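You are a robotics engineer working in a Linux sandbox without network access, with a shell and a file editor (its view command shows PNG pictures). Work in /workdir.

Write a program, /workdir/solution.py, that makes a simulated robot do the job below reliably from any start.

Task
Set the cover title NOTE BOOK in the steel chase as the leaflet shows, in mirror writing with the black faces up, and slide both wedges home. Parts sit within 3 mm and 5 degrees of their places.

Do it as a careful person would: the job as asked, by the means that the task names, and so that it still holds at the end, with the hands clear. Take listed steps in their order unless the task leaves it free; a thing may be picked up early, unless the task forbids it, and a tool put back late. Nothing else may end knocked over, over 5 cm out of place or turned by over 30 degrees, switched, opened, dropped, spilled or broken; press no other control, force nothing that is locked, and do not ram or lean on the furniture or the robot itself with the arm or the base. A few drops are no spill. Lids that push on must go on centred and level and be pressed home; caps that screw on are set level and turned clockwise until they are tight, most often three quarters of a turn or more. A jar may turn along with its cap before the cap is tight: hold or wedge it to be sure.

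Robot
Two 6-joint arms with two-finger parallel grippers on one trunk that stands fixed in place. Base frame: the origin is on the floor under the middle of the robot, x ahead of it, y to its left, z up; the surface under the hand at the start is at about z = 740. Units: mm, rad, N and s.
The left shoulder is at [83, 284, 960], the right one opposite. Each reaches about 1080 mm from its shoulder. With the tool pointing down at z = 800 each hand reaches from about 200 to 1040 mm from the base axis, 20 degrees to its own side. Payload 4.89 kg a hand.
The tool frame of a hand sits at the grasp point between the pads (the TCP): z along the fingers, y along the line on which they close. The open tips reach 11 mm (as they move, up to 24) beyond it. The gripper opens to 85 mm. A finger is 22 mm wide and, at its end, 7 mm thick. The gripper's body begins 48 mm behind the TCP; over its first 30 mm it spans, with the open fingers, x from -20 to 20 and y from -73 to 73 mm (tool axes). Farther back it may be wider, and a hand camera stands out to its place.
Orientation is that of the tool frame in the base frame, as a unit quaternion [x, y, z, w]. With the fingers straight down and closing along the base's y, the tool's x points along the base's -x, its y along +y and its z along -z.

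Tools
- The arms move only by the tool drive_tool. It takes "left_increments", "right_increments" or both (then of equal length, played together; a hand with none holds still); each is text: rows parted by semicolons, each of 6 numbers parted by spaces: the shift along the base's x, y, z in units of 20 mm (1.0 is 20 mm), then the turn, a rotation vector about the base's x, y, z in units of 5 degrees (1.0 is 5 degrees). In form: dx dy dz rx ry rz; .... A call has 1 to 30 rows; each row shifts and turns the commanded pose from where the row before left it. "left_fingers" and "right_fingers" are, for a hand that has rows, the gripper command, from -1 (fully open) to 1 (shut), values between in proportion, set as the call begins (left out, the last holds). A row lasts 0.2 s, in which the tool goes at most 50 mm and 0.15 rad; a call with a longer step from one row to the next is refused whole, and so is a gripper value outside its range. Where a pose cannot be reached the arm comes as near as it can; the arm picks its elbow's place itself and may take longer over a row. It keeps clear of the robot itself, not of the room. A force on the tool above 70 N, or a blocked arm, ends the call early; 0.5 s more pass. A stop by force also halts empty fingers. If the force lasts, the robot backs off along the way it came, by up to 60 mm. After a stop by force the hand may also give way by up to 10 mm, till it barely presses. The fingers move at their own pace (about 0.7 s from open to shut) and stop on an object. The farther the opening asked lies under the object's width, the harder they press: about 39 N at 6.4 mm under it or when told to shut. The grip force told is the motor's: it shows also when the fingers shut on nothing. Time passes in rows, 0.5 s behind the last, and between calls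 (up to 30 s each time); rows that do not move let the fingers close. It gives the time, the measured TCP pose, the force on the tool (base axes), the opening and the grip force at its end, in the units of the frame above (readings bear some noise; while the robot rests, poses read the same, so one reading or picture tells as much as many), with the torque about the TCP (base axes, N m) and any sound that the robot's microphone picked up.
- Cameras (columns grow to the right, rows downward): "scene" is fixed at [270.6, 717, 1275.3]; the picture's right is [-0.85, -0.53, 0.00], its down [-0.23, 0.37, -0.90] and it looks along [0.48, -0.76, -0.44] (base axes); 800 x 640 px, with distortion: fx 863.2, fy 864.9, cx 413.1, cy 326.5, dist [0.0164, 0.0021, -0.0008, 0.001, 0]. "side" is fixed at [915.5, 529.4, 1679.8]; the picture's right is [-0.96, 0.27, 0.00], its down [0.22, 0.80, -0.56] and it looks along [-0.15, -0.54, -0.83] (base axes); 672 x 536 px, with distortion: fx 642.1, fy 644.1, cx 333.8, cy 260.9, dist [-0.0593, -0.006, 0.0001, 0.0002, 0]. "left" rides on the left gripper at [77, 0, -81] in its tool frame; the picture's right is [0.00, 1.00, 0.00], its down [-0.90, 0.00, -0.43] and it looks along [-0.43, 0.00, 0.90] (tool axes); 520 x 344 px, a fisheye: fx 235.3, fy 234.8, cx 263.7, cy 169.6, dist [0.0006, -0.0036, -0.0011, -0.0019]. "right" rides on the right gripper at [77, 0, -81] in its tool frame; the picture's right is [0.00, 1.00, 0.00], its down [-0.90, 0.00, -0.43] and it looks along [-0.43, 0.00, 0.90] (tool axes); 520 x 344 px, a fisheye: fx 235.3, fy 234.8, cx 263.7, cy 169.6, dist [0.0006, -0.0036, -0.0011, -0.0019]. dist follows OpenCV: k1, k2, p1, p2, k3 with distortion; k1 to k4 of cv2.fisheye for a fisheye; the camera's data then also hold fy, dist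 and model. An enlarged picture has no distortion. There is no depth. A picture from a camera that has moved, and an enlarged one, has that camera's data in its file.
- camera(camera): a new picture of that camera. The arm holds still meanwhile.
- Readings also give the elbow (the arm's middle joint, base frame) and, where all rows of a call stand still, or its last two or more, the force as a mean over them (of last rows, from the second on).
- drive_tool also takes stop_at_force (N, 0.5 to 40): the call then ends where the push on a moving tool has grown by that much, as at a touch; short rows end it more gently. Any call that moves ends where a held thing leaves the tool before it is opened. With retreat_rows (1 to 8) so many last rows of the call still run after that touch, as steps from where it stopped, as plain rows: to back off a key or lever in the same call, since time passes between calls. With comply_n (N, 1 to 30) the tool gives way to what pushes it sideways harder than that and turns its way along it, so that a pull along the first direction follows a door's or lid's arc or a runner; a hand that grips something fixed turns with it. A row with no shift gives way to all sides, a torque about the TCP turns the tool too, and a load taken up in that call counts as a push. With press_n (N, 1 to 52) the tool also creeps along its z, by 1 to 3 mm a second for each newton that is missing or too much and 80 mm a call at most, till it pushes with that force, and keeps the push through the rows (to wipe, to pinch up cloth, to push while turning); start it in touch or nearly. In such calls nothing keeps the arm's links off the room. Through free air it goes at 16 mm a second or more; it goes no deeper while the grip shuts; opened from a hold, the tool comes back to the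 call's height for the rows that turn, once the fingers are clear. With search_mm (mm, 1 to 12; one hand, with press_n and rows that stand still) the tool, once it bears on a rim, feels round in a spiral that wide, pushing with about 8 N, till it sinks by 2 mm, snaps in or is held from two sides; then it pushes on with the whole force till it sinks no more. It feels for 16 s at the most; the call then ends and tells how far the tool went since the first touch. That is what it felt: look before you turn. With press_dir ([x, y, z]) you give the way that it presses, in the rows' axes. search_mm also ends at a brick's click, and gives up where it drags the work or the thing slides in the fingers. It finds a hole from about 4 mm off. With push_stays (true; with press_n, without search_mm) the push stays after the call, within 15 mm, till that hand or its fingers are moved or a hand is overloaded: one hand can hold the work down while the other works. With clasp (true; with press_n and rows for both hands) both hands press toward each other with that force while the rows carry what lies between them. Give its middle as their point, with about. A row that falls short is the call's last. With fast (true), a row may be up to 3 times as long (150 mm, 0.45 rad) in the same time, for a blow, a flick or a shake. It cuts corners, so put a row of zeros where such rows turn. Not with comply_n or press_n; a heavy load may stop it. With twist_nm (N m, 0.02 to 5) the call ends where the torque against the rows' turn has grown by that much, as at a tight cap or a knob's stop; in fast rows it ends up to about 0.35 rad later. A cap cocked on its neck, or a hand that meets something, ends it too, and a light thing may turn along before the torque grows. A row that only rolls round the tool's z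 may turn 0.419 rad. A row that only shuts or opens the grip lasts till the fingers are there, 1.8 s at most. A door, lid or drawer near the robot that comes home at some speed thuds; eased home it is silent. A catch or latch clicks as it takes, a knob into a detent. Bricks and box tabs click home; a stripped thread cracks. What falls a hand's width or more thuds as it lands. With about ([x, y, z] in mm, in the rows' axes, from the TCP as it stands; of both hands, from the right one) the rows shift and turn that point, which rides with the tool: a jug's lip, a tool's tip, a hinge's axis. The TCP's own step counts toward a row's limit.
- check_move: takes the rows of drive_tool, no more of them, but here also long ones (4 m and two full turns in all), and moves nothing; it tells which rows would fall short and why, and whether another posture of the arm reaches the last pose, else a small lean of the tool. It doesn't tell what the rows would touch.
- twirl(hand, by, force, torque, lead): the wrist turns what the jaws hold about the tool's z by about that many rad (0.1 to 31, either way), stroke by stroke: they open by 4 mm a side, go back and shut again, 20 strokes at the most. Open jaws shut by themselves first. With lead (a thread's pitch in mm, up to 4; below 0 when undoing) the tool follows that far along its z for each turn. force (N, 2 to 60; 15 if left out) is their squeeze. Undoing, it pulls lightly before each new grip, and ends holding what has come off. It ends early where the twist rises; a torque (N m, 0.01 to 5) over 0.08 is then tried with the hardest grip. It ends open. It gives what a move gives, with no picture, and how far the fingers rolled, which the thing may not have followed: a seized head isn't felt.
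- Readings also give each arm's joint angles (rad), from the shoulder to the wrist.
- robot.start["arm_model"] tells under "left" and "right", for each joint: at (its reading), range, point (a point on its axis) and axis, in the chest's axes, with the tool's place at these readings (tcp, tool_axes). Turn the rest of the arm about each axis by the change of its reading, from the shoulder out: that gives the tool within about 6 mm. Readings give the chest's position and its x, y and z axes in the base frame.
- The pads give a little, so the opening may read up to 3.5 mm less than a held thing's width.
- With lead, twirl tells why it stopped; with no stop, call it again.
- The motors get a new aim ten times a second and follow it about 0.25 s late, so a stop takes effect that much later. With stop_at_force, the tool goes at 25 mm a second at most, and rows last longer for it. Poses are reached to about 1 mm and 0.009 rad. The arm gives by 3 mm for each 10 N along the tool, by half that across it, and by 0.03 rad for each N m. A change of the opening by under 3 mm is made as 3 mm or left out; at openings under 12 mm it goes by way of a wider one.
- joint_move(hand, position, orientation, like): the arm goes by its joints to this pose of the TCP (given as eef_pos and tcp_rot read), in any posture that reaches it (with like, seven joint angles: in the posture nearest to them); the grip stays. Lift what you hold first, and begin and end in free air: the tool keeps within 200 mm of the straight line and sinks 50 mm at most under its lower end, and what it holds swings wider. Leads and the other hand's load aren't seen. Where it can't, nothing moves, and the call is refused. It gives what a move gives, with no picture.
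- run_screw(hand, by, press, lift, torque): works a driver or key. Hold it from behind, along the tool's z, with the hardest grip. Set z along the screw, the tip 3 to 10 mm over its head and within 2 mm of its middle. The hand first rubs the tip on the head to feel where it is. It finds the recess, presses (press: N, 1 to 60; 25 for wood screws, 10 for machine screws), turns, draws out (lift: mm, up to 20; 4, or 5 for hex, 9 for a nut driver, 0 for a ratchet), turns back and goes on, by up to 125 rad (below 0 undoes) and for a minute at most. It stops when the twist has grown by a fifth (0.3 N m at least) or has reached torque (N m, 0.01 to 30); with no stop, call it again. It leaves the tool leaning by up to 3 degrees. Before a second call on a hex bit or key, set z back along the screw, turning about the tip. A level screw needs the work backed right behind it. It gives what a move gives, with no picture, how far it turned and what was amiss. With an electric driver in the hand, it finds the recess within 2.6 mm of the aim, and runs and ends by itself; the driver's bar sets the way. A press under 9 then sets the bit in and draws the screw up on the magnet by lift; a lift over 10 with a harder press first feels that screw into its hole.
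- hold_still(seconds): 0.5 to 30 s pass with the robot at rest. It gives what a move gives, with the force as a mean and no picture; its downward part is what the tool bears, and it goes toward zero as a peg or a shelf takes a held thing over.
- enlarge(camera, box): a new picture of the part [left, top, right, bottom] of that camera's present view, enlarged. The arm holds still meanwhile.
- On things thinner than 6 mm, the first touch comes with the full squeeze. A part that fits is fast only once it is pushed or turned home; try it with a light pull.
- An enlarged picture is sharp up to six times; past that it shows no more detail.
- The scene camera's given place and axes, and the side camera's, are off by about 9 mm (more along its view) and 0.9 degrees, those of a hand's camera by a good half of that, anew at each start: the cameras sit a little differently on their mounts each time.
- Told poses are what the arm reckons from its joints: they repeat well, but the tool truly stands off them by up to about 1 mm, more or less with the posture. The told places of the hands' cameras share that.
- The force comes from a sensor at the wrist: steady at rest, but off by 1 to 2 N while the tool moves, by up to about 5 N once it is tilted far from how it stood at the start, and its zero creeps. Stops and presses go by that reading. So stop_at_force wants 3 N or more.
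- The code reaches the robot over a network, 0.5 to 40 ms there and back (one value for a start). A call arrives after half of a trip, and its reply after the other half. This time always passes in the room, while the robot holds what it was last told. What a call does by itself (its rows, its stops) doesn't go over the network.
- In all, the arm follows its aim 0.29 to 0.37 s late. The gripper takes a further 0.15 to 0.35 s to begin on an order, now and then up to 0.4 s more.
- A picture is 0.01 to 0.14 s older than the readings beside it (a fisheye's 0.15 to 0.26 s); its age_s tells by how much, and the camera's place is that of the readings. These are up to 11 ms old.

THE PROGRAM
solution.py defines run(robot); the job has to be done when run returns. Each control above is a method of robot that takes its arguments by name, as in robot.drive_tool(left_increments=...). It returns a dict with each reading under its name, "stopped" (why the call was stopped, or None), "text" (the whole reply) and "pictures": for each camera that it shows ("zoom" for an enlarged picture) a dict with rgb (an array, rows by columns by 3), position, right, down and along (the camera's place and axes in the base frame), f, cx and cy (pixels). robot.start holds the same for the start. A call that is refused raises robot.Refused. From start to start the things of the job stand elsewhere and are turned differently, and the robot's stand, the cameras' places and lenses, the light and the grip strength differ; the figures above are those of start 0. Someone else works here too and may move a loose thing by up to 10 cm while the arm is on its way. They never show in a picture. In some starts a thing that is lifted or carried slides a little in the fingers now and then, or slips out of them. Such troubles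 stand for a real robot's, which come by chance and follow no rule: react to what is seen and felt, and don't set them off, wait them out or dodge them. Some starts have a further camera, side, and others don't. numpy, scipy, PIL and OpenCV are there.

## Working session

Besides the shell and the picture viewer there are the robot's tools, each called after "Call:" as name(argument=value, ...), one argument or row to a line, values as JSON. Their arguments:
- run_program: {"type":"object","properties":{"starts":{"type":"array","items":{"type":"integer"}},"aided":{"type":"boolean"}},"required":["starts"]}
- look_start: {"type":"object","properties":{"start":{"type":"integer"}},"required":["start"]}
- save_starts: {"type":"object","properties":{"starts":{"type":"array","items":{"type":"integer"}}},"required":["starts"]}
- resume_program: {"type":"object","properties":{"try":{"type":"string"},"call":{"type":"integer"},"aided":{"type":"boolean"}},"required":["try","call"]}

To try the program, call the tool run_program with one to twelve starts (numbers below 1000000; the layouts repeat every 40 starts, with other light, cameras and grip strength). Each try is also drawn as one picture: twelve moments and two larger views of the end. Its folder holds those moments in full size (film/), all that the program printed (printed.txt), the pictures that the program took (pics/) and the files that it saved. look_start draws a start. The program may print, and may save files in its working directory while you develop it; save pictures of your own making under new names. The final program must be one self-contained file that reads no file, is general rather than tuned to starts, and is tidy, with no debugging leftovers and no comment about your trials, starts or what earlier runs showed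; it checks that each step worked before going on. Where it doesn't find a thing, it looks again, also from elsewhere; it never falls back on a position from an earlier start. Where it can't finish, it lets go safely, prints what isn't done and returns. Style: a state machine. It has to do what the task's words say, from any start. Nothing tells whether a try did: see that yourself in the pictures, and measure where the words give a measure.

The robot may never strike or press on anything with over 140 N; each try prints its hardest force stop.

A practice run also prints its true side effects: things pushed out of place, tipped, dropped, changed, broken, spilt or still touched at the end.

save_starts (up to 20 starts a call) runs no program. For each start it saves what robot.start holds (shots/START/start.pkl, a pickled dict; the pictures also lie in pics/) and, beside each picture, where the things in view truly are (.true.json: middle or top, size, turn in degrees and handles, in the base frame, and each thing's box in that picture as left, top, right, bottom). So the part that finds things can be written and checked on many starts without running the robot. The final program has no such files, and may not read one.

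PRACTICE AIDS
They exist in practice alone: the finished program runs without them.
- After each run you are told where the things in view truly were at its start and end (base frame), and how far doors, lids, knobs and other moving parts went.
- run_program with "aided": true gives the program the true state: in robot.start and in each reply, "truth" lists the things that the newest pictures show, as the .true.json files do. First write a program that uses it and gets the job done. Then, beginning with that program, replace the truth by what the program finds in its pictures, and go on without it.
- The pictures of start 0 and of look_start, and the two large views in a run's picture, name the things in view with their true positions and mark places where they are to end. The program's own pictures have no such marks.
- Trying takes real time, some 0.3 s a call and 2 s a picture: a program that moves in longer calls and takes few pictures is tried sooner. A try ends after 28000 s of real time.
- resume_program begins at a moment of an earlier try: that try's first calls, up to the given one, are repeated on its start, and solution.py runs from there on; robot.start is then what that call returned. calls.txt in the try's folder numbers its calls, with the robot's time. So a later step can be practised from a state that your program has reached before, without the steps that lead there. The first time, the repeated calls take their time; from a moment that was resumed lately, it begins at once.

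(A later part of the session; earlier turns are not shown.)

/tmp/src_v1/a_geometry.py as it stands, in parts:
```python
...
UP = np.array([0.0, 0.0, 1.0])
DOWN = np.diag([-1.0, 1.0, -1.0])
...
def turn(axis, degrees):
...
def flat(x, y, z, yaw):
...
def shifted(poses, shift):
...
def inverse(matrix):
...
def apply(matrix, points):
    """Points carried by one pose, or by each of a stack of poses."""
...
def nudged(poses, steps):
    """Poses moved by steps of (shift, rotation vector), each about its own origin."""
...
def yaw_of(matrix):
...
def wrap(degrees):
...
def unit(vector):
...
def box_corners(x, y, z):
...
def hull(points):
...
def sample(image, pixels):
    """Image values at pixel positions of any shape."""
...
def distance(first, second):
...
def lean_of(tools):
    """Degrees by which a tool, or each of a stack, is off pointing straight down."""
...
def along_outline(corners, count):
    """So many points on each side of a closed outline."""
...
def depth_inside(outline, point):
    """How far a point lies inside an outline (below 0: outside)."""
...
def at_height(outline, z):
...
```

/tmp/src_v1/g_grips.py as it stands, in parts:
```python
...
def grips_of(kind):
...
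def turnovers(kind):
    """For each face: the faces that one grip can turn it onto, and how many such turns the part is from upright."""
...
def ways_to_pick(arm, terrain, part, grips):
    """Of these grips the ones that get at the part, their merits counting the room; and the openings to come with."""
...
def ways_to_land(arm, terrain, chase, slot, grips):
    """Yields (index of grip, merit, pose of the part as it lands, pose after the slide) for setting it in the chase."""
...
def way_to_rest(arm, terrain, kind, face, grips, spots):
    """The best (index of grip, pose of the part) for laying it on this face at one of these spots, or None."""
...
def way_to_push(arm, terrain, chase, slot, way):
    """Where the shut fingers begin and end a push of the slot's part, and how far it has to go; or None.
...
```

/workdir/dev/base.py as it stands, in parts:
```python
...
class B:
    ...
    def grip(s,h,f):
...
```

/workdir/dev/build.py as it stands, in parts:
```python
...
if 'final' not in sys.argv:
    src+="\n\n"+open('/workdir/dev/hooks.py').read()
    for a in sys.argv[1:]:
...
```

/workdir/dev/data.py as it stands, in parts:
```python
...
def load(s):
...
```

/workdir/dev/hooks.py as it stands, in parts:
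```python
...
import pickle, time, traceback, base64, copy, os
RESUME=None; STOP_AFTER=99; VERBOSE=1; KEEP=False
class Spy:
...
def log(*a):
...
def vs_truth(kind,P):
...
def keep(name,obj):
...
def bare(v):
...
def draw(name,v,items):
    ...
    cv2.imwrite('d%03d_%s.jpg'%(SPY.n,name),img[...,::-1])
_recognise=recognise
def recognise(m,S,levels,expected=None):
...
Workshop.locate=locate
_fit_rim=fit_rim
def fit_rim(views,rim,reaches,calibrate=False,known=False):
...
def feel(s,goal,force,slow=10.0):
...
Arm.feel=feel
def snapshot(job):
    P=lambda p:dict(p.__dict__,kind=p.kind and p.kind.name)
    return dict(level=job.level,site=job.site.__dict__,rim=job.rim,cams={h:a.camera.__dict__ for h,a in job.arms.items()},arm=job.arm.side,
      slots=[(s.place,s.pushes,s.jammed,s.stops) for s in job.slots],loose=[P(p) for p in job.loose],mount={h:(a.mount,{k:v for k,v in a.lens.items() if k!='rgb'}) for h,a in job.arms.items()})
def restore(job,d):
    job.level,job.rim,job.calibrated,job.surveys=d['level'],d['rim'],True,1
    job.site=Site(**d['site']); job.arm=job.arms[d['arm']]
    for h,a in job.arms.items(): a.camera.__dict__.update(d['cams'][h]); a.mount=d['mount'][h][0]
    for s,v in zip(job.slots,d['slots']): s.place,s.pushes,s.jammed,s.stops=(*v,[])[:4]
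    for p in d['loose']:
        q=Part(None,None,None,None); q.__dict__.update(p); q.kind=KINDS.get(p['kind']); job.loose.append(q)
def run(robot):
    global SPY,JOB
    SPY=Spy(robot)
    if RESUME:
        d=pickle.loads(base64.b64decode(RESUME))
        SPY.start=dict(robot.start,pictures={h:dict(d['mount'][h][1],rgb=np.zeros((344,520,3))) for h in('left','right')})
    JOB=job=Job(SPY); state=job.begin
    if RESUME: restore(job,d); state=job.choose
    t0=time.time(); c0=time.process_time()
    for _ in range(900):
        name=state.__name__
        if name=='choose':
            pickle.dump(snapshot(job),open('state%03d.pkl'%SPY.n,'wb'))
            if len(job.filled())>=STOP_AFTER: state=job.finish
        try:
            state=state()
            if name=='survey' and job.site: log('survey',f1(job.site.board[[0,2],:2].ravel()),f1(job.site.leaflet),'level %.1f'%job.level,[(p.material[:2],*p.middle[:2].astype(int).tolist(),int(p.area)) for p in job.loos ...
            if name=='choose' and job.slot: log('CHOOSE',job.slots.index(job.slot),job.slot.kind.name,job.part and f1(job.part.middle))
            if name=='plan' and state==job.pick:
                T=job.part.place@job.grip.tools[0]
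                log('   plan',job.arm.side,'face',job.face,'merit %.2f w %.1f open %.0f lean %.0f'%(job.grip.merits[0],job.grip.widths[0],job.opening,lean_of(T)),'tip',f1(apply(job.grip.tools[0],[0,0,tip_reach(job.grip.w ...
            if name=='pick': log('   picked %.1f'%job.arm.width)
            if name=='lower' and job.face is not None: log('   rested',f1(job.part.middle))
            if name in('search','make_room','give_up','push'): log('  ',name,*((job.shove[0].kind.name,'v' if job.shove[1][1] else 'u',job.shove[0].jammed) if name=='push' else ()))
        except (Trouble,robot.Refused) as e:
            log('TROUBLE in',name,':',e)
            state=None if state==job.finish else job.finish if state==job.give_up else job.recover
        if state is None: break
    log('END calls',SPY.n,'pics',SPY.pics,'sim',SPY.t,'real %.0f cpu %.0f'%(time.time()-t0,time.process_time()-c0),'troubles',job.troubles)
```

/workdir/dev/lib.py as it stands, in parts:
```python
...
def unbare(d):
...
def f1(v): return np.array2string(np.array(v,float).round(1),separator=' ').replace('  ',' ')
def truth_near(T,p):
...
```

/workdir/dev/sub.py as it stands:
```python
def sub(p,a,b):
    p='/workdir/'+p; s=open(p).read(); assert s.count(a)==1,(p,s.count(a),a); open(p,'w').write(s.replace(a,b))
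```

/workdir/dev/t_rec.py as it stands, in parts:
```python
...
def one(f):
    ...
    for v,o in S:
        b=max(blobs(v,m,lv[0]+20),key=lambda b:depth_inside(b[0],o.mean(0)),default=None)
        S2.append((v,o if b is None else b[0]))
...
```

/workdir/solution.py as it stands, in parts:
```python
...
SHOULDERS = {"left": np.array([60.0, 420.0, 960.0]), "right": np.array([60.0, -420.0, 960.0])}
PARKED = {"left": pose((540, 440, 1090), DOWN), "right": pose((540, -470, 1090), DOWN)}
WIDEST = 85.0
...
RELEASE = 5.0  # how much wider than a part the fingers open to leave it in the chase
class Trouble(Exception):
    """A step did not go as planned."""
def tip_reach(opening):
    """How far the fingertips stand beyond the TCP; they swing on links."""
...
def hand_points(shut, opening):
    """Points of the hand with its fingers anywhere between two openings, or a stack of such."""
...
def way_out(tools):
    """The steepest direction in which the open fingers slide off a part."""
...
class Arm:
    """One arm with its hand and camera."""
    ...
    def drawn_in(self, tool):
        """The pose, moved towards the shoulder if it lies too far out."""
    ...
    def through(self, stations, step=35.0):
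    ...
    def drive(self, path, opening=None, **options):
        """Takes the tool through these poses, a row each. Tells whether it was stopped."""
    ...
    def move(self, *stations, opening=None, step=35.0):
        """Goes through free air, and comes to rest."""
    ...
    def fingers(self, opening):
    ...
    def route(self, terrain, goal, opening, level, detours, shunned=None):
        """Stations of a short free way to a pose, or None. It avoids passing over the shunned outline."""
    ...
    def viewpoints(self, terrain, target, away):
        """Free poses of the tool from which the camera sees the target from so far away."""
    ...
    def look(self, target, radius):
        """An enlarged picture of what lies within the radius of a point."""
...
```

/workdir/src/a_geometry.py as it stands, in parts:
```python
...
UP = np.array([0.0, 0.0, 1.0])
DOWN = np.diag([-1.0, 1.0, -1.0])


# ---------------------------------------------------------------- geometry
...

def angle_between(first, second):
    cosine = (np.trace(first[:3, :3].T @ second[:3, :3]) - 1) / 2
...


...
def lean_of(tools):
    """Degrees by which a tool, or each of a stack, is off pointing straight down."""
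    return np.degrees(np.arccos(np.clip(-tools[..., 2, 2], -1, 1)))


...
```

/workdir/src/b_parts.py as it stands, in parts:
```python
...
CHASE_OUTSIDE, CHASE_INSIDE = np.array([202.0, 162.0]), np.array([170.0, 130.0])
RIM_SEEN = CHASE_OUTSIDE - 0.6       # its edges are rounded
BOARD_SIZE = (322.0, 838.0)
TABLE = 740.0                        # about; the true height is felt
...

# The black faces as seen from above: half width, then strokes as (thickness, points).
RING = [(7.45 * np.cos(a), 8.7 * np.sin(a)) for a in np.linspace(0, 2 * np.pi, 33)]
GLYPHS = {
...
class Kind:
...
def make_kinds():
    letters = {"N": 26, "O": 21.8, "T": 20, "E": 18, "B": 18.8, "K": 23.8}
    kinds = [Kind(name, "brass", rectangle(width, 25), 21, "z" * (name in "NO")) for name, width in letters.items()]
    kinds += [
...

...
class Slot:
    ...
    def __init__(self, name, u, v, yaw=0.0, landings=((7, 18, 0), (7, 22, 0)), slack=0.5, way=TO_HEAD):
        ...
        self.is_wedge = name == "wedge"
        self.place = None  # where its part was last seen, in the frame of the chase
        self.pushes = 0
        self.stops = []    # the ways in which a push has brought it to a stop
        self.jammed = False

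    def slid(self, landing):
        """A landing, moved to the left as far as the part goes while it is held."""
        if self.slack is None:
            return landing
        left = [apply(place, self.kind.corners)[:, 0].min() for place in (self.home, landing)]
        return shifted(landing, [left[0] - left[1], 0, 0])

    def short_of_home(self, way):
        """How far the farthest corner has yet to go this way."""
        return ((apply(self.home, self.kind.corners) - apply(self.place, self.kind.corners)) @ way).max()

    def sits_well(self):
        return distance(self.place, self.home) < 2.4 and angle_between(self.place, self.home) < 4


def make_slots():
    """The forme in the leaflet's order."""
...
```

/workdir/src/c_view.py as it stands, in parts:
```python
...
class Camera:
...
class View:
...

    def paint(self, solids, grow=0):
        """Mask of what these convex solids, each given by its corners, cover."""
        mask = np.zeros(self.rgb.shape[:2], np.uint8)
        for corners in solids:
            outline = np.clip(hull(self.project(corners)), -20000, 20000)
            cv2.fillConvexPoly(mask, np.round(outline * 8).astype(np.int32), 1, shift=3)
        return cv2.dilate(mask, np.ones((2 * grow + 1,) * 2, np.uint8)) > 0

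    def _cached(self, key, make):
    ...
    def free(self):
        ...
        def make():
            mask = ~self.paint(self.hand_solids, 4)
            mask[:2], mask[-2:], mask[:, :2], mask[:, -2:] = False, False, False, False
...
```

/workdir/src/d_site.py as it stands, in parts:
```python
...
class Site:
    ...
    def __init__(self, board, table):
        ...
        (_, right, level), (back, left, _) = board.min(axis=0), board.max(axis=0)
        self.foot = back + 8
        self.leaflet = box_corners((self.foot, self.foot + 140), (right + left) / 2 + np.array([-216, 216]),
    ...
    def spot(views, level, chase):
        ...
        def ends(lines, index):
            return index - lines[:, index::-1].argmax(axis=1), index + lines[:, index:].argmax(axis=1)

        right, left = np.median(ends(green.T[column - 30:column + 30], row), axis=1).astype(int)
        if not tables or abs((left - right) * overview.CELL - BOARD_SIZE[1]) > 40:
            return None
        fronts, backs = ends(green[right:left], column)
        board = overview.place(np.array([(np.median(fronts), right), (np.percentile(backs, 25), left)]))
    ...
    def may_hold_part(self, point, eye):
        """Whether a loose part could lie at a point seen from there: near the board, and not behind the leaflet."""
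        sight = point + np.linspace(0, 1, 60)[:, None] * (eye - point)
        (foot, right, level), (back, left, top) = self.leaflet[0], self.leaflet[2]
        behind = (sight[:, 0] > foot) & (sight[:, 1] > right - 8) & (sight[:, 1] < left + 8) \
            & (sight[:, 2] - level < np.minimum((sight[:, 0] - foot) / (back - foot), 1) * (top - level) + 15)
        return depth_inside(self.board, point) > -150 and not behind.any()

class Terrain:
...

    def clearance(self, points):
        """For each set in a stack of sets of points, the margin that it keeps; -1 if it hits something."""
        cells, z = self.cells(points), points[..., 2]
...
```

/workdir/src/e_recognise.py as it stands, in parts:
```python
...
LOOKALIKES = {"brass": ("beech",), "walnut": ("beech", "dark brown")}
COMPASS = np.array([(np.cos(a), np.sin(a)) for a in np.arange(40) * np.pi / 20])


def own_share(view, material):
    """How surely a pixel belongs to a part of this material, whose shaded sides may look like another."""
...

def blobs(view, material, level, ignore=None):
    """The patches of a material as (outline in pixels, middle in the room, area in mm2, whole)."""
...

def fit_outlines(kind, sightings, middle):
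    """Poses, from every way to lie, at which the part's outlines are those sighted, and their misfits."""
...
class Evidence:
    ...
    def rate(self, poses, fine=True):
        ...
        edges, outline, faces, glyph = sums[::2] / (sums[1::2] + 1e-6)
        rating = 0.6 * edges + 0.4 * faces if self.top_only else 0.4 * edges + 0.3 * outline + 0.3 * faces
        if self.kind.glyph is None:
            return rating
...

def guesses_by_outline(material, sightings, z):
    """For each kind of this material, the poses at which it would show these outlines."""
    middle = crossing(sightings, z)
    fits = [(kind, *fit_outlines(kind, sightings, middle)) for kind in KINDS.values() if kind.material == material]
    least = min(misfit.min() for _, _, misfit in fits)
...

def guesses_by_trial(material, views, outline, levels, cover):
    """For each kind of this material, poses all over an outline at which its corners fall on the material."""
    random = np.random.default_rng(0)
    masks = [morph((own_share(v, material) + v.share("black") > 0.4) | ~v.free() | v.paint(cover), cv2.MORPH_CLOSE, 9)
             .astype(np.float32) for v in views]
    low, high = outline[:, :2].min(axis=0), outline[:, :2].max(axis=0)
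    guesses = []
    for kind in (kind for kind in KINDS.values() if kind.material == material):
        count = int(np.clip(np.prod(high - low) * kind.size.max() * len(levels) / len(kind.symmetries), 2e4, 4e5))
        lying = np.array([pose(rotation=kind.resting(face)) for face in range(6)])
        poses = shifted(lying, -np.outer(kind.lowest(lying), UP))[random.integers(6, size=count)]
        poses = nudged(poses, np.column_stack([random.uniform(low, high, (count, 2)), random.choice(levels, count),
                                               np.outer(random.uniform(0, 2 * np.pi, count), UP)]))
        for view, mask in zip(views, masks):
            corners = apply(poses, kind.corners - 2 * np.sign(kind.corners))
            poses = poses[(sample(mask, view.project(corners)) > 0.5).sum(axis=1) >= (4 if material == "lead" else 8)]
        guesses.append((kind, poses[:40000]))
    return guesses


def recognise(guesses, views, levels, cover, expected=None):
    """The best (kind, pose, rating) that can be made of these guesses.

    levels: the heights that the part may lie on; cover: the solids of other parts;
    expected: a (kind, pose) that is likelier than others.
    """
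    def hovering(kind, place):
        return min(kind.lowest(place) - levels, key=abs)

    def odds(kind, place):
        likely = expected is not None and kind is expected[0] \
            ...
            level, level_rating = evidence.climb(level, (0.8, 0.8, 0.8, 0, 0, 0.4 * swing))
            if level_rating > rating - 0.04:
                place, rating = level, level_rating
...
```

```bash
cd /workdir && export OMP_NUM_THREADS=1 OPENBLAS_NUM_THREADS=1 && python3 - <<'EOF'
import sys,re; sys.path.insert(0,'dev')
from sub import sub
sub('src/b_parts.py','BOARD_SIZE = (322.0, 838.0)','BOARD_SIZE = (320.0, 840.0)')
sub('src/d_site.py','''return index - lines[:, index::-1].argmax(axis=1), index + lines[:, index:].argmax(axis=1)''',
 '''return index + 0.5 - lines[:, index::-1].argmax(axis=1), index - 0.5 + lines[:, index:].argmax(axis=1)''')
sub('src/d_site.py','''column + 30], row), axis=1).astype(int)''','''column + 30], row), axis=1)''')
sub('src/d_site.py','''ends(green[right:left], column)''','''ends(green[int(right):int(left)], column)''')
sub('src/d_site.py','''        sight = point + np.linspace(0, 1, 60)[:, None] * (eye - point)
        (foot, right, level), (back, left, top) = self.leaflet[0], self.leaflet[2]
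        behind = (sight[:, 0] > foot) & (sight[:, 1] > right - 8) & (sight[:, 1] < left + 8) \\
            & (sight[:, 2] - level < np.minimum((sight[:, 0] - foot) / (back - foot), 1) * (top - level) + 15)
''','''        x, y, z = (point + np.linspace(0, 1, 60)[:, None] * (eye - point)).T
        (foot, right, level), (back, left, top) = self.leaflet[[0, 2]]
        behind = (x > foot - 6) & (y > right - 8) & (y < left + 8) & (z < np.interp(x, (foot, back), (level, top)) + 20)
''')
sub('src/d_site.py','self.foot = back + 8','self.foot = back + 9')

s=open('src/e_recognise.py').read()
a=s.index('def blobs('); b=s.index('def fit_outlines(')
s=s[:a]+'''def blobs(view, material, level, ignored, floor=None):
    """The patches of a material as (outline in pixels, middle in the room, area in mm2, whole).

    On the chase's floor, given as a mask, lead is grey on grey and is told by its sharp edges.
    """
    scale = view.scale(view.on_plane(np.array([260.0, 260.0]), level))
    size = 2 * max(1, round(0.9 * scale)) + 1
    usable = view.free() & ~ignored
    core = (view.share(material) > 0.5) & usable
    if material == "brass":
        rim = morph(core, cv2.MORPH_DILATE, 3 * size)
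        core = morph(core | (rim & (view.share("black") > 0.5)), cv2.MORPH_CLOSE, size)
    if floor is not None:
        rough = np.abs(view.colours(1.0) - view.colours(1.0 + scale))[..., 2] > 0.035
        core |= morph(rough & floor & view.free(), cv2.MORPH_CLOSE, 2 * round(11 * scale) + 1)
    core = morph(core, cv2.MORPH_OPEN, size)
    own = morph((own_share(view, material) > 0.5) & usable, cv2.MORPH_OPEN, size)
    edge = ~morph(view.free(), cv2.MORPH_ERODE, 5)
    found = []
    for pixels in components(core, 50 * scale ** 2):
        patch = np.zeros(core.shape, bool)
        patch[pixels[:, 1], pixels[:, 0]] = True
        if (view.share(material)[patch] > 0.5).mean() < 0.25:
            continue
        for _ in range(20 if material == "walnut" else 2):
            patch |= morph(patch, cv2.MORPH_DILATE, size) & own
        outline = hull(np.argwhere(patch)[:, ::-1])
        ground = view.on_plane(outline, level).astype(np.float32)
        moments = cv2.moments(ground[:, :2].copy())
        if moments["m00"] > 90:
            middle = np.array([moments["m10"], moments["m01"], level * moments["m00"]]) / moments["m00"]
            found.append((outline, middle, moments["m00"], not edge[patch].any()))
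    return found


'''+s[b:]
a=s.index('def guesses_by_trial('); b=s.index('def recognise(')
s=s[:a]+'''def guesses_by_trial(material, views, outline, levels, cover):
    """For each kind of this material, the fittest of poses that are strewn over an outline and then bred."""
    random = np.random.default_rng(0)
    masks = [cv2.blur(np.float32((own_share(v, material) + v.share("black") > 0.4) | ~v.free() | v.paint(cover)), (9, 9))
             for v in views]
    low, high = outline[:, :2].min(axis=0), outline[:, :2].max(axis=0)
    guesses = []
    for kind in (kind for kind in KINDS.values() if kind.material == material):
        evidence = Evidence(kind, views, outline.mean(axis=0), cover=cover)
        inner = kind.corners - 1.5 * np.sign(kind.corners)
        lying = np.array([pose(rotation=kind.resting(face)) for face in range(6)])
        poses = shifted(lying, -np.outer(kind.lowest(lying), UP))[random.integers(6, size=STREWN)]
        poses = nudged(poses, np.column_stack([random.uniform(low, high, (STREWN, 2)), random.choice(levels, STREWN),
                                               np.outer(random.uniform(0, 2 * np.pi, STREWN), UP)]))
        for round_, (kept, spread) in enumerate([(2000, 2.5), (2000, 2.0), (400, 1.5)] + [(150, 1.5), (150, 1.0)] * 3):
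            if round_ < 3:
                fitness = sum(sample(mask, v.project(apply(poses, inner))).mean(axis=1) for v, mask in zip(views, masks))
            else:
                fitness = evidence.rate(poses, fine=False)
            parents = poses[np.argsort(-fitness)[:kept]]
            steps = random.normal(0, spread, (10 * kept, 6)) * np.repeat([1, 2.5 / kind.size.max()], 3)
            children = nudged(np.repeat(parents, 10, axis=0), steps)
            if kind.size.max() < 40:
                children[::4, :3, :3] = children[::4, :3, :3] @ random.choice(QUARTER_TURNS, len(children[::4]))
            poses = np.concatenate([parents, children])
        guesses.append((kind, poses))
    return guesses


'''+s[b:]
open('src/e_recognise.py','w').write(s)
sub('src/e_recognise.py','''for a in np.arange(40) * np.pi / 20])
''','''for a in np.arange(40) * np.pi / 20])
QUARTER_TURNS = Rotation.create_group("O").as_matrix()
STREWN = 40000
''')
sub('src/e_recognise.py','''        rating = 0.6 * edges + 0.4 * faces if self.top_only else 0.4 * edges + 0.3 * outline + 0.3 * faces
''','''        if self.kind.material == "lead":
            return edges * faces
        rating = 0.6 * edges + 0.4 * faces if self.top_only else 0.4 * edges + 0.3 * outline + 0.3 * faces
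''')
sub('dev/t_rec.py','blobs(v,m,lv[0]+20)','blobs(v,m,lv[0]+20,~v.free())')
EOF
grep -n "def laid_flat" -A8 src/e_recognise.py | head -3; time python3 dev/t_rec.py trial 012_start8:999 013_start5:999 013_start0:330 013_start25:200 013_start29:300
```

```text
173:def laid_flat(kind, place, most=7.0):
174-    """The pose set level on the face that it nearly lies on; None if it leans more than this."""
175-    normals = kind.normals @ place[:3, :3].T
012_start8/051_rec.pkl block r0.62 tilt 83 ('long beech bar', '[ 20.3 -31.7 -3.2]', np.float64(80.6), 0) BAD (3300,)
012_start8/567_rec.pkl short stick r0.57 tilt 165 ('long tapered stick', '[ -9.5 -25.5  2.9]', np.float64(-80.9), 0) BAD (3300,)
013_start5/447_rec.pkl short stick r0.58 tilt 169 ('long tapered stick', '[-19.4 19.5  2.7]', np.float64(-89.4), 0) BAD (3300,)
013_start0/051_rec.pkl block r0.63 tilt 88 ('long beech bar', '[ 21.9 26.6 -10.8]', np.float64(18.2), 12) BAD (3300,)
013_start0/182_rec.pkl E r0.82 tilt 107 ('brass letter e', '[-1.3 1.4 3.7]', np.float64(26.2), 90) BAD (11550,)
spacer 6 r [86.7 88.7 91.3] t 1.0
E 2 r [86.2 86.3 86.4] t 8.8
N 3 r [79.8 81.3 87.3] t 8.3
O 6 r [74. 81.6 90.1] t 8.7
B 1 r [85.5 85.5 85.5] t 8.9
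wedge 1 r [87.2 87.2 87.2] t 1.0
T 4 r [88.2 88.3 89.5] t 8.4
bar 1 r [79.6 79.6 79.6] t 1.6
K 1 r [83.1 83.1 83.1] t 8.0
block 1 r [88.1 88.1 88.1] t 1.8
rule 1 r [87.2 87.2 87.2] t 7.8
real	1m34.081s
user	2m51.337s
sys	0m8.685s
```

```bash
cd /workdir && export OMP_NUM_THREADS=1 OPENBLAS_NUM_THREADS=1 && python3 - <<'EOF'
import sys,re; sys.path.insert(0,'dev')
from sub import sub
sub('src/e_recognise.py','''    masks = [cv2.blur(np.float32((own_share(v, material) + v.share("black") > 0.4) | ~v.free() | v.paint(cover)), (9, 9))
             for v in views]
''','''    masks = [np.where(v.free() & ~v.paint(cover), own_share(v, material) + v.share("black") > 0.4, 0.5) for v in views]
    masks = [cv2.blur(np.float32(mask), (9, 9)) for mask in masks]
''')
sub('src/e_recognise.py','''        inner = kind.corners - 1.5 * np.sign(kind.corners)
''','''        inner = np.concatenate([kind.corners - 2 * np.sign(kind.corners), 0.8 * kind.middles])
''')
EOF
time python3 dev/t_rec.py trial 012_start8:999 013_start5:999 013_start0:330 013_start25:200 013_start29:300
```

```text
013_start5/447_rec.pkl long stick r0.70 tilt 180 ('long tapered stick', '[9.1 7.2 0.9]', np.float64(9.8), 0) BAD (3300,)
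013_start0/182_rec.pkl E r0.82 tilt 104 ('brass letter e', '[-1.3 1.5 3.3]', np.float64(24.2), 90) BAD (11550,)
bar 3 r [79.7 80. 81.3] t 1.7
spacer 6 r [86.5 88.5 91.3] t 1.2
E 2 r [86.3 86.3 86.4] t 9.1
N 3 r [79.8 81.3 87.3] t 8.8
O 6 r [74.1 81.6 90.1] t 8.8
B 1 r [85.6 85.6 85.6] t 9.1
long stick 1 r [75.9 75.9 75.9] t 1.7
wedge 1 r [87.1 87.1 87.1] t 1.0
T 4 r [88.1 88.2 89.5] t 8.5
K 1 r [83.2 83.2 83.2] t 8.1
block 1 r [88. 88. 88.] t 1.5
rule 1 r [87.2 87.2 87.2] t 7.4
real	1m36.276s
user	2m54.908s
sys	0m9.289s
```

```bash
cd /workdir && export OMP_NUM_THREADS=1 OPENBLAS_NUM_THREADS=1 && python3 - <<'EOF'
import sys,re; sys.path.insert(0,'dev')
from sub import sub
sub('src/e_recognise.py','''            if kind.size.max() < 40:
                children[::4, :3, :3] = children[::4, :3, :3] @ random.choice(QUARTER_TURNS, len(children[::4]))
''','''            children[::4, :3, :3] = children[::4, :3, :3] @ random.choice(turns, len(children[::4]))
''')
sub('src/e_recognise.py','''        lying = np.array([pose(rotation=kind.resting(face)) for face in range(6)])
        poses = shifted(''','''        turns = Rotation.create_group("O" if kind.size.max() < 40 else "D2").as_matrix()
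        lying = np.array([pose(rotation=kind.resting(face)) for face in range(6)])
        poses = shifted(''')
sub('src/e_recognise.py','''QUARTER_TURNS = Rotation.create_group("O").as_matrix()
''','')
EOF
cat > dev/t_hand.py <<'EOF'
exec(open('/workdir/dev/lib.py').read())
import multiprocessing as mp,collections
cv2.setNumThreads(1)
def one(f):
    n,v,place,axes,T=pickle.load(open(f,'rb')); v=unbare(v); k=KINDS[n]
    e=Evidence(k,[v],place[:3,3],held=True); r0=e.rate(place[None])[0]
    near,r1=e.climb(place,(1.5,.5,1.5,0,60/k.size.max(),1),axes); far,r2=e.climb(place,(12,.5,9,0,14,1),axes,first=2500)
    c=lambda P:apply(P,[0,0,1.5*(k.glyph is not None)])
    t=truth_near(T,c(place))
    if t is None or n=='wedge' or np.linalg.norm(t['centre']-c(place))>70: return f,n,r0,r1,r2,None
    return f,n,r0,r1,r2,[axes.T@(c(P)-t['centre']) for P in (place,near,far)],t['tilt'],[np.degrees(np.arccos(abs(P[2,2]))) for P in(place,near,far)]
fs=[f for a in sys.argv[1:] for f in sorted(glob.glob('/workdir/runs/%s/*_hand.pkl'%a))[:40]]
R=collections.defaultdict(list)
with mp.Pool(2) as p:
    for x in p.imap(one,fs):
        f,n,r0,r1,r2,d=x[:6]
        if d is None: 
            if n=='wedge': R[n].append((r0,r1,r2,0,0,0))
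            continue
        slid=np.abs(d[0]-[0,0,-1]).max()>2.5 or abs(min(x[6],180-x[6])-x[7][0])>4
        if slid or r2>r1+0.06: print(f[14:],n,'r %.2f %.2f %.2f'%(r0,r1,r2),*map(f1,d),x[6],f1(x[7]),'SLID'*int(slid))
        if not slid: R[n].append((r0,r1,r2,*[np.abs(e[0]) for e in d]))
for n,a in R.items(): a=np.array(a); print(n,len(a),'r',a[:,:3].mean(0).round(2),'min',a[:,:3].min(0).round(2),'|dx|',a[:,3:].mean(0).round(1))
EOF
python3 dev/t_hand.py 012_start8 013_start25 013_start5 013_start0 013_start29 013_start16 013_start27
```

```text
012_start8/295_hand.pkl spacer r 0.05 0.12 0.49 [-0.  0.1 -1.8] [ 1.5 0.4 -2.8] [14.9 0.2 7.9] 0 [ 0.2 4.2 15.4] 
013_start25/137_hand.pkl spacer r 0.66 0.67 0.85 [ 0.3 0.1 -1.3] [-1.5 0.3 0.8] [0.9 0.6 7.4] 0 [ 0.1 1.1 22.8] 
013_start25/139_hand.pkl spacer r 0.03 0.04 0.05 [0. 0.5 6.6] [0.2 1. 4.8] [-1.1 0.3 -4.6] 21 [ 0.2 3.9 32.8] SLID
013_start0/377_hand.pkl spacer r 0.24 0.34 0.49 [ 0.4 0.1 -0.2] [-0.5 -0.1 -4.8] [14.1 0.6 7.8] 0 [ 0.2 9.3 31.7] 
013_start29/379_hand.pkl O r 0.74 0.80 0.80 [ 0.  0.2 -3.7] [-2.2 0.1 -0.9] [-2.6 0.1 -0.5] 3 [0.4 3.5 2.9] SLID
013_start16/367_hand.pkl spacer r 0.71 0.79 0.92 [-0.  0.4 -1.2] [-1.9 -0.6 1. ] [-7.7 -0.4 -2.2] 0 [ 0.3 1.7 29.5] 
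013_start16/369_hand.pkl spacer r 0.49 0.60 0.84 [-7.6 -0.4 -1.6] [-8.4 0.  3.6] [-6.1 0.2 5.7] 31 [ 0.4 5.7 25.6] SLID
013_start16/371_hand.pkl spacer r 0.73 0.80 0.77 [-5.7 -0.8 5.7] [-5.7 -0.6 6.3] [-8.8 -0.3 9.5] 5 [0.2 5.6 3.9] SLID
013_start27/056_hand.pkl bar r 0.36 0.49 0.52 [-66.5 -0.8 -1.1] [-62.  -0.9  3.2] [-56.5 -0.9  8.8] 1 [0.2 0.5 8.1] SLID
bar 6 r [0.73 0.82 0.83] min [0.56 0.74 0.78] |dx| [0.4 1.2 1.1]
block 11 r [0.73 0.78 0.78] min [0.61 0.69 0.72] |dx| [0.6 2.3 2.5]
spacer 14 r [0.55 0.66 0.73] min [0.05 0.12 0.37] |dx| [0.5 2.3 8.2]
E 8 r [0.7  0.77 0.77] min [0.62 0.67 0.67] |dx| [0.8 1.4 1.5]
T 7 r [0.72 0.82 0.82] min [0.55 0.79 0.79] |dx| [0.6 1.2 1. ]
O 16 r [0.71 0.79 0.79] min [0.59 0.75 0.75] |dx| [0.3 1.  1.1]
N 7 r [0.65 0.75 0.76] min [0.46 0.71 0.72] |dx| [0.3 0.9 1. ]
rule 5 r [0.61 0.71 0.71] min [0.52 0.61 0.62] |dx| [0.3 1.7 2.8]
K 5 r [0.73 0.8  0.8 ] min [0.66 0.75 0.75] |dx| [0.2 2.  2.2]
B 6 r [0.68 0.78 0.79] min [0.64 0.73 0.73] |dx| [0.8 1.  0.8]
short stick 4 r [0.68 0.8  0.8 ] min [0.64 0.78 0.78] |dx| [0.5 1.5 1.1]
long stick 3 r [0.72 0.77 0.77] min [0.69 0.74 0.74] |dx| [0.3 1.9 1.6]
wedge 41 r [0.68 0.77 0.77] min [0.53 0.63 0.63] |dx| [0. 0. 0.]/workdir/dev/t_hand.py:11: RuntimeWarning: invalid value encountered in arccos
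  return f,n,r0,r1,r2,[axes.T@(c(P)-t['centre']) for P in (place,near,far)],t['tilt'],[np.degrees(np.arccos(abs(P[2,2]))) for P in(place,near,far)]
```

```bash
cd /workdir && cat > src/h_shop.py <<'EOF'
# ---------------------------------------------------------------- what is known about the table

RIM_TO_CHASE = pose((-CHASE_INSIDE[0] / 2, CHASE_INSIDE[1] / 2, -WALL))


def facing_like(rim, yaw):
    """The chase is the same both ways round: the way that is nearer to this yaw."""
    return rim if abs(wrap(yaw_of(rim) - yaw)) <= 90 else rim @ flat(0, 0, 0, 180)


class Part:
    """A loose part: at first a patch of some material, and once inspected a kind with a pose."""

    def __init__(self, material, outline=None, middle=None, area=None):
        self.material, self.outline, self.middle, self.area = material, outline, middle, area
        self.kind = self.place = None
        self.moved = False
        self.failures = 0

    def lies(self, kind, place):
        self.kind, self.place, self.area = kind, place, kind.areas[kind.face_down(place)]
        self.middle, self.outline = place[:3, 3], apply(place, kind.solid)

    def sure(self):
        """Whether its kind is beyond doubt; a letter has to show its face for that."""
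        return self.kind is not None and (self.kind.name not in LETTERS or self.kind.upright(self.place))

    def radius(self):
        return np.linalg.norm(self.outline - self.middle, axis=1).max()

    def solid(self):
        return self.outline if self.kind else np.concatenate([self.outline - 18 * UP, self.outline + 6 * UP])

    def roofs(self):
        return self.kind.roofs(self.place) if self.kind else [self.outline + 12 * UP]


class Workshop:
    """The chase, the forme and the loose parts as far as they are known, and the ways to learn more."""

    def __init__(self, robot):
        self.arms = {side: Arm(robot, side) for side in SHOULDERS}
        self.arm = None   # the one at work; the other is parked
        self.level = TABLE + BOARD
        self.site = self.rim = None
        self.slots, self.loose = make_slots(), []
        self.misses = []  # places at which no part could be made out

    @property
    def chase(self):
        return self.rim @ RIM_TO_CHASE

    def filled(self):
        return [slot for slot in self.slots if slot.place is not None]

    def chase_outline(self, size=CHASE_OUTSIDE):
        return apply(self.rim, at_height(np.array(rectangle(*size)), 0))

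    def in_chase(self, point):
        return depth_inside(self.chase_outline(), point) > 0

    def solids(self, without=None, material=None):
        """The corners of all parts, or all of one material, whose poses are known."""
        known = [(slot.kind, self.chase @ slot.place) for slot in self.filled()]
        known += [(part.kind, part.place) for part in self.loose if part.kind and part is not without]
        return [apply(place, kind.solid) for kind, place in known if material in (None, kind.material)]

    def terrain(self, without=None):
        outer, inner = self.chase_outline(), self.chase_outline(CHASE_INSIDE)
        roofs = self.site.roofs() + [inner - WALL * UP]
        roofs += [np.array([outer[i - 1], outer[i], inner[i], inner[i - 1]]) for i in range(4)]
        roofs += [roof for part in self.loose if part is not without for roof in part.roofs()]
        roofs += [roof for slot in self.filled() if slot is not without
                  for roof in slot.kind.roofs(self.chase @ slot.place)]
        return Terrain(self.level - BOARD, roofs)

    def resting_spots(self, terrain, part):
        """Free spots on the board or the table before it, in easy reach of the right hand; the best first."""
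        points = box_corners(np.arange(420, self.site.foot - 70, 15), np.arange(-480, 121, 15), [0])
        points = points[[depth_inside(self.site.table, point) > 30 for point in points]]
        points[:, 2] = terrain.height(points)
        room = np.maximum(terrain.room(points, self.level), terrain.room(points, self.level - BOARD))
        room -= np.linalg.norm(part.kind.size) / 2
        far = self.arms["right"].bearing(points)[1]
        cost = 0.15 * np.linalg.norm(points - part.middle, axis=1) - 2 * np.minimum(room, 70) \
            + 0.1 * np.linalg.norm(points - self.rim[:3, 3], axis=1) + 0.5 * np.abs(far - np.clip(far, 520, 720))
        usable = (room > 18) & (far > 430) & (far < 820)
        spots = []
        for point in points[usable][np.argsort(cost[usable])]:
            if len(spots) < 10 and all(np.linalg.norm(point - spot) > 60 for spot in spots):
                spots.append(point)
        return spots

    # -- getting about

    def use(self, side):
        if self.arm not in (None, self.arms[side]):
            self.travel(PARKED[self.arm.side], WIDEST)
        self.arm = self.arms[side]
        return self.arm

    def arm_for(self, point):
        right, left = (self.arms[side].bearing(point)[1] for side in ("right", "left"))
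        return self.use("right" if right < max(850, left) and point[1] < 150 else "left")

    def travel(self, goal, opening=None, terrain=None):
        """Takes the working hand to a pose, clear of all that is known; it carries nothing over the forme."""
        arm, stations = self.arm, [goal]
        if self.site is not None:
            detours = [*self.chase_outline(CHASE_OUTSIDE + 20), (self.site.foot - 170, goal[1, 3])]
            forme = apply(self.chase, at_height(np.array(rectangle(190, 110)) + [65, -25], 0))
            stations = arm.route(terrain or self.terrain(), goal, arm.opening if opening is None else opening,
                                 self.level, detours, None if arm.load is None else forme)
            if stations is None:
                raise Trouble("no free way")
        arm.move(*stations, opening=opening, step=40 if arm.load is None else 28)

    def view_of(self, target, radius, away, earlier=(), variety=45.0, slant=24.0):
        """A picture of a point from a handy place that differs from those of the earlier views by up to variety."""
        arm, terrain = self.arm, self.terrain()
        tools = np.concatenate([arm.viewpoints(terrain, target, away * farther) for farther in (1, 1.3)])
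        if not len(tools):
            raise Trouble("no place to look from")
        cameras = tools @ arm.mount
        eyes = cameras[:, :3, 3]
        sights, lengths = unit(eyes - target), np.linalg.norm(eyes - target, axis=1)
        apart = np.full(len(tools), variety)
        for view in earlier:
            turned = degrees_apart(cameras[:, :3, 0], view.told[:3, 0])
            apart = np.minimum(apart, degrees_apart(sights, unit(view.eye - target)) + 0.3 * turned * (variety > 60))
        fingertips = apply(tools, box_corners([11], [-WIDEST / 2, WIDEST / 2], [tip_reach(WIDEST)]))
        beside = degrees_apart(unit(eyes[:, None] - fingertips), sights[:, None]).min(axis=1)
        hidden = np.maximum(np.degrees(np.arctan(0.75 * radius / lengths)) - beside, 0)
        cost = 0.8 * np.abs(degrees_apart(sights, UP) - slant) + 0.25 * lean_of(tools) + 0.3 * (lengths - away)
        cost += 0.04 * sum(degrees_apart(tools[:, :3, 0], heading) for heading in (arm.tool[:3, 0], DOWN[:, 0]))
        self.travel(tools[(cost + 3 * hidden - apart).argmin()], None if arm.load is not None else WIDEST, terrain)
        return arm.look(target, radius)

    # -- finding things

    def overview(self, shift):
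        """Pictures of the whole work place from high up."""
        views = []
        for side, rows in (("left", (250,)), ("right", (0, -235, -470))):
            arm, own = self.use(side), []
            for row, y in enumerate(rows):
                for x, lean in ((617, 0), (800, 15))[::-1 if row % 2 else 1]:
                    self.travel(pose((x - abs(shift), y + shift, 1040), turn("y", -lean) @ DOWN), WIDEST)
                    eye = (arm.tool @ arm.mount)[:3, 3]
                    own.append(arm.look(eye - 370 * turn("y", -lean - 11) @ UP, 215))
            if arm.camera.board_colour is None and not arm.camera.balance(own):
                raise Trouble("the board is not to be seen")
            views += own
        return views

    def unexplained(self, view, material, z, without=None):
        """The blobs of a material in a view that known things do not account for."""
        ignored = view.paint(self.solids(without, material if material in ("brass", "orange") else None), 2.0)
        if material != "lead":
            return blobs(view, material, z, ignored)
        outer, inner = self.chase_outline(), self.chase_outline(CHASE_INSIDE - 9)
        floor = view.paint([inner]) & view.paint([inner - WALL * UP]) & ~view.paint(self.solids(without), 4.5)
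        steel = np.concatenate([outer, outer - (WALL + FLOOR) * UP])
        paper = np.concatenate([self.site.leaflet, self.site.leaflet - [4, 0, BOARD]])
        return blobs(view, material, z, ignored | view.paint([steel, paper], 2.5), floor)

    def is_gone(self, part, views):
        """Whether views that ought to show the part do not."""
        others = self.solids(without=part, material=part.material if part.kind else None)
        areas = [view.share(part.material)[view.paint([part.solid()]) & ~view.paint(others, 1.0)].sum()
                 / view.scale(part.middle) ** 2
                 for view in views if view.shows(part.outline).all() and view.steepness(part.middle) > 0.72]
        return bool(areas) and max(areas) < 0.2 * part.area

    def take_stock(self, views):
        """Brings the list of loose parts in line with these views."""
        self.loose = [part for part in self.loose if not self.is_gone(part, views)]
        for material in PART_MATERIALS:
            seen = [(whole + view.steepness(middle), view, outline, middle, area) for view in views
                    for outline, middle, area, whole in self.unexplained(view, material, self.level + 12)
                    if view.steepness(middle) > 0.62 and area < (1800 if material == "lead" else 9000)
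                    and self.site.may_hold_part(middle, view.eye)]
            for _, view, outline, middle, area in sorted(seen, key=lambda sighting: -sighting[0]):
                pixel = view.project(middle)
                if all(depth_inside(view.project(other.solid()), pixel) < 0 for other in self.loose):
                    self.loose.append(Part(material, view.on_plane(outline, middle[2]), middle, area))
                    self.loose[-1].failures = sum(np.linalg.norm((miss - middle)[:2]) < 20 for miss in self.misses)

    def identify(self, part):
        """Looks at a part from several sides for its kind and pose. Tells whether that worked."""
        self.arm_for(part.middle)
        middle, radius = part.middle, part.radius() + 22
        views, sightings = [], []
        while len(views) < 5:
            slant = (24 if len(views) < 2 else 36) - 10 * (part.failures % 2)
            view = self.view_of(middle, radius, 140 + 0.8 * radius, views, slant=slant)
            views.append(view)
            found = self.unexplained(view, part.material, middle[2], without=part)
            depths = [depth_inside(blob[0], view.project(middle)) / view.scale(middle) for blob in found]
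            if max(depths, default=-np.inf) < -15:
                if not sightings:
                    return False
                continue
            outline, _, _, whole = found[np.argmax(depths)]
            sightings.append((view, outline))
            middle, radius = crossing(sightings, middle[2]), radius if whole else min(1.3 * radius, 130)
            if len(sightings) < 2:
                continue
            kind, place, rating = self.make_out(part, sightings, middle)
            if rating < (SURE_RATING if len(views) < 4 else FAIR_RATING):
                continue
            face_shown = max(unit(view.eye - place[:3, 3]) @ place[:3, 2] for view in views) > 0.3
            if kind.glyph is None or face_shown or len(views) >= 4:
                part.lies(kind, place)
                self.take_stock(views[-2:])
                if part not in self.loose:
                    self.loose.append(part)
                return True
        return False

    def make_out(self, part, sightings, middle):
        """The kind, pose and rating that explain these sightings of a part best."""
        views = [view for view, _ in sightings]
        cover = [solid for solid in self.solids(without=part) if depth_inside(solid, middle) < 0]
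        levels = [-BOARD, 0] + [FLOOR, FLOOR + WALL, FLOOR + 18, FLOOR + 24] * self.in_chase(middle)
        levels = self.level + np.array(levels)
        before = [(part.kind, part.place[None])] if part.kind else []
        expected = (part.kind, part.place) if part.moved else None
        guesses = before + guesses_by_outline(part.material, sightings, middle)
        results = [recognise(guesses, views, levels, cover, expected)]
        if results[0][2] < SURE_RATING:
            outline = np.concatenate([view.on_plane(outline, middle[2]) for view, outline in sightings])
            guesses = guesses_by_trial(part.material, views[-3:], outline, levels, cover)
            results.append(recognise(guesses, views, levels, cover, expected))
        return max(results, key=lambda result: result[2])

    def find_chase(self):
        """Finds the chase again after it was not seen where it stood."""
        views = []
        for _ in range(3):
            views.append(self.view_of(self.rim[:3, 3], 240, 330, views, slant=15))
            for guess in (spot_chase(views, self.rim[2, 3]), self.rim):
                rim = guess if guess is None else fit_rim(views, guess, (12, 4, 2))
                if rim is not None:
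                    self.rim = facing_like(rim, yaw_of(self.rim))
                    return
        raise Trouble("the chase is not to be found")

    def view_forme(self, earlier):
        """A picture of the forme, by which the chase's pose is brought up to date."""
        views = list(earlier)
        for attempt in range(3):
            if attempt:
                self.find_chase()
            views.append(self.view_of(apply(self.chase, [80, -60, 15]), 125, 240, views, slant=15))
            rim = fit_rim(views[-1:], self.rim, (5, 2))
            if rim is not None:
                self.rim = rim
                return views[-1]
        raise Trouble("the chase cannot be measured")

    def locate(self, slot, view):
        """Measures where a slot's part lies in the chase, anywhere on its way home. Tells whether it is there."""
        kind, chase = slot.kind, self.chase
        cover = [np.maximum(solid, [-np.inf, -np.inf, chase[2, 3] + kind.height]) for solid in self.solids()
                 if solid[:, 2].max() > chase[2, 3] + kind.height + RELIEF * (kind.glyph is not None) + 0.5]
        evidence = Evidence(kind, [view], (chase @ slot.place)[:3, 3], top_only=True, cover=cover)
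        swing, axes = 120 / kind.size.max(), chase[:3, :3]
        results = [evidence.climb(chase @ slot.place, (2, 2, 0, 0, 0, swing), axes)]
        if slot.stirred or results[0][1] < 0.86:
            way = (slot.home - slot.place)[:3, 3] / 2
            spread = (*(np.abs(way[:2]) + 5), 0, 0, 0, 6 + swing)
            results.append(evidence.climb(chase @ slot.home, (2.5, 2.5, 0, 0, 0, swing), axes))
            results.append(evidence.climb(chase @ shifted(slot.place, way), spread, axes, first=1500))
        place, rating = max(results, key=lambda result: result[1])
        square, square_rating = evidence.climb(pose(place[:3, 3], (chase @ slot.home)[:3, :3]), (1, 1, 0, 0, 0, 0), axes)
        if rating < 0.78 - 0.15 * slot.adoptions:
            return False
        slot.place, slot.stirred = inverse(chase) @ (square if square_rating > rating - 0.02 else place), False
        return True
EOF
cat > src/i_job.py <<'EOF'
# ---------------------------------------------------------------- the job

CARRY_HEIGHT = 45.0  # of a carried part's underside over the board
MOST_EFFORT = 30     # tries, searches and troubles that one slot may take


class Job(Workshop):
    """The state machine. Each state does one step, checks it and returns the next state."""

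    def __init__(self, robot):
        super().__init__(robot)
        self.slot = None      # the slot being filled
        self.part = None      # the part being handled
        self.grip = None      # how it is held, as one of Grips
        self.opening = None   # with which the fingers come to it
        self.lifted = False   # whether it was taken up and has not been set down
        self.face = None      # the face to lay it down on; None if it goes into the chase
        self.goal = None      # its pose as it lands, and after the slide in the chase
        self.shove = None     # the slot and the direction of the next push
        self.calibrated = False
        self.surveys = 0
        self.effort = self.effort_at_survey = self.most_filled = 0

    def begin(self):
        for side in ("right", "left"):
            self.arm = self.arms[side]
            self.travel(PARKED[side], WIDEST)
        return self.survey

    def survey(self):
        """Finds the chase, the site and the loose parts. Letters are read anew."""
        if self.effort > MOST_EFFORT:
            return self.give_up
        views = self.overview((0, 50, -40)[self.surveys % 3])
        self.surveys += 1
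        self.effort = self.effort_at_survey = self.effort + 4
        if not self.calibrated:
            rim = spot_chase(views, self.level + FLOOR + WALL)
            site = rim if rim is None else Site.spot(views, self.level, rim[:3, 3])
            if site is None:
                return self.survey
            self.rim, self.site = facing_like(rim, -90), site
            self.calibrate()
            self.site = Site.spot(views, self.level, self.rim[:3, 3]) or site
        self.loose = [part for part in self.loose if part.sure() and part.kind.name not in LETTERS]
        for part in self.loose:
            part.failures = 0
        self.take_stock(views)
        return self.check if self.filled() else self.choose

    def calibrate(self):
        """Feels the height of the chase's floor, and fits both hand cameras to the chase's rim."""
        arm = self.use("right")
        touch = pose(self.rim[:3, 3] + (tip_reach(0) - WALL) * UP, DOWN)
        self.travel(shifted(touch, 50 * UP), 0)
        touched = arm.feel(shifted(touch, -15 * UP), 4, slow=22)
        floor = arm.tool[2, 3] - tip_reach(0)
        arm.move(shifted(touch, 50 * UP))
        if not touched or abs(floor - FLOOR - self.level) > 12:
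            raise Trouble("the chase's floor was not felt")
        self.rim[2, 3] = floor + WALL
        views = {"left": [], "right": []}
        for side, own in views.items():
            self.use(side).camera.error = np.eye(4)
            while len(own) < 6:
                own.append(self.view_of(self.rim[:3, 3], 135, (230, 330)[len(own) % 2], own, variety=90, slant=18))
        rim = fit_rim(views["right"], self.rim, (14, 5, 2), calibrate=True)
        by_left = rim if rim is None else fit_rim(views["left"], rim, (14, 5, 2), calibrate=True, known=True)
        if by_left is None or distance(by_left, rim) > 4 or distance(rim, self.rim) > 40:
            raise Trouble("the views of the chase do not agree")
        self.rim, self.level, self.calibrated = rim, floor - FLOOR, True

    def likeliest(self):
        """The loose part to deal with next: one that is in the way in the chase, or the best for the slot."""
        kind = self.slot.kind

        def rank(part):
            doubt = 0 if part.kind is kind else 1 if part.kind is None else 2
            misfit = round(2 * abs(np.log(part.area / (1.4 * kind.size[0] * kind.size[1]))))
            return doubt + part.failures, misfit, not part.moved, np.linalg.norm(part.middle - self.rim[:3, 3])

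        strays = [part for part in self.loose if part.failures < 3 and self.in_chase(part.middle)]
        fitting = [part for part in self.loose if part.failures < 5 and part.material == kind.material
                   and (part.kind is kind or not part.sure())]
        return min(strays or fitting, key=rank, default=None)

    def choose(self):
        """Turns to the first empty slot and the part for it; if that leads nowhere, all is looked over again."""
        if len(self.filled()) > self.most_filled:
            self.most_filled, self.effort, self.effort_at_survey = len(self.filled()), 0, 0
        self.slot = next((slot for slot in self.slots if slot.place is None), None)
        if self.slot is None:
            return self.finish
        self.part = self.likeliest()
        return self.survey if self.part is None or self.effort > self.effort_at_survey + 12 else self.inspect

    def inspect(self):
        part = self.part
        if self.identify(part):
            return self.plan if self.likeliest() is part else self.choose
        part.failures += 1
        self.misses.append(part.middle)
        if part.kind is None or part.failures > 1:
            self.loose.remove(part)
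        return self.search

    def search(self):
        """Looks around the place where the part in question was last known to be."""
        middle, views = np.append(self.part.middle[:2], self.level + 12), []
        self.effort += 1
        self.arm_for(middle)
        while len(views) < 2:
            views.append(self.view_of(middle, 170, 280, views, slant=15))
        self.take_stock(views)
        return self.choose

    def plan(self):
        """Decides which hand takes the part how: straight into the chase, or to a free spot, turning it over."""
        part, slot, kind = self.part, self.slot, self.part.kind
        self.effort += 1
        if kind is slot.kind and slot.adoptions < 2 and slot.on_its_way(inverse(self.chase) @ part.place):
            slot.adoptions += 1
            self.enter()
            return self.check
        terrain = self.terrain(without=part)
        picks = {side: ways_to_pick(arm, terrain, part, grips_of(kind)) for side, arm in self.arms.items()}
        options = []
        if kind is slot.kind:
            landings = ways_to_land(self.arms["right"], terrain, self.chase, slot, picks["right"][0])
            options += [(merit + 0.3 + part.moved, "right", index, None) for index, merit, _, _ in landings]
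        onto, steps = turnovers(kind)
        now, spots = kind.face_down(part.place), self.resting_spots(terrain, part)
        for face, side in itertools.product([now] + onto[now], picks):
            if spots and len(picks[side][0]) and (face == now or steps[face] < steps[now]):
                rest = way_to_rest(self.arms[side], terrain, kind, face, picks[side][0], spots)
                if rest is not None:
                    merit = picks[side][0].merits[rest[0]] + 0.3 * (side == "right") + 2.0 * (face != now)
                    options.append((merit, side, rest[0], face))
        if not options:
            return self.drag
        _, side, index, self.face = max(options, key=lambda option: option[0])
        self.grip, self.opening = picks[side][0][[index]], picks[side][1][index]
        self.use(side)
        return self.pick

    def drag(self):
        """No grip gets at the part: the fingertips draw it by its top to where it has more room."""
        arm, part = self.arm_for(self.part.middle), self.part
        way = way_to_drag(arm, self.terrain(without=part), part)
        if way is None:
            part.failures += 1
            return self.choose
        tool, shift = way
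        self.travel(shifted(tool, 30 * UP), 0)
        if arm.feel(shifted(tool, -6 * UP), 4, slow=11) and distance(arm.tool, tool) < 5:
            arm.drive(arm.through([shifted(arm.tool, shift)], 3), press_n=6, press_dir=[0, 0, -1])
            part.lies(part.kind, shifted(part.place, shift))
        arm.move(shifted(arm.tool, 30 * UP))
        return self.choose

    def pick(self):
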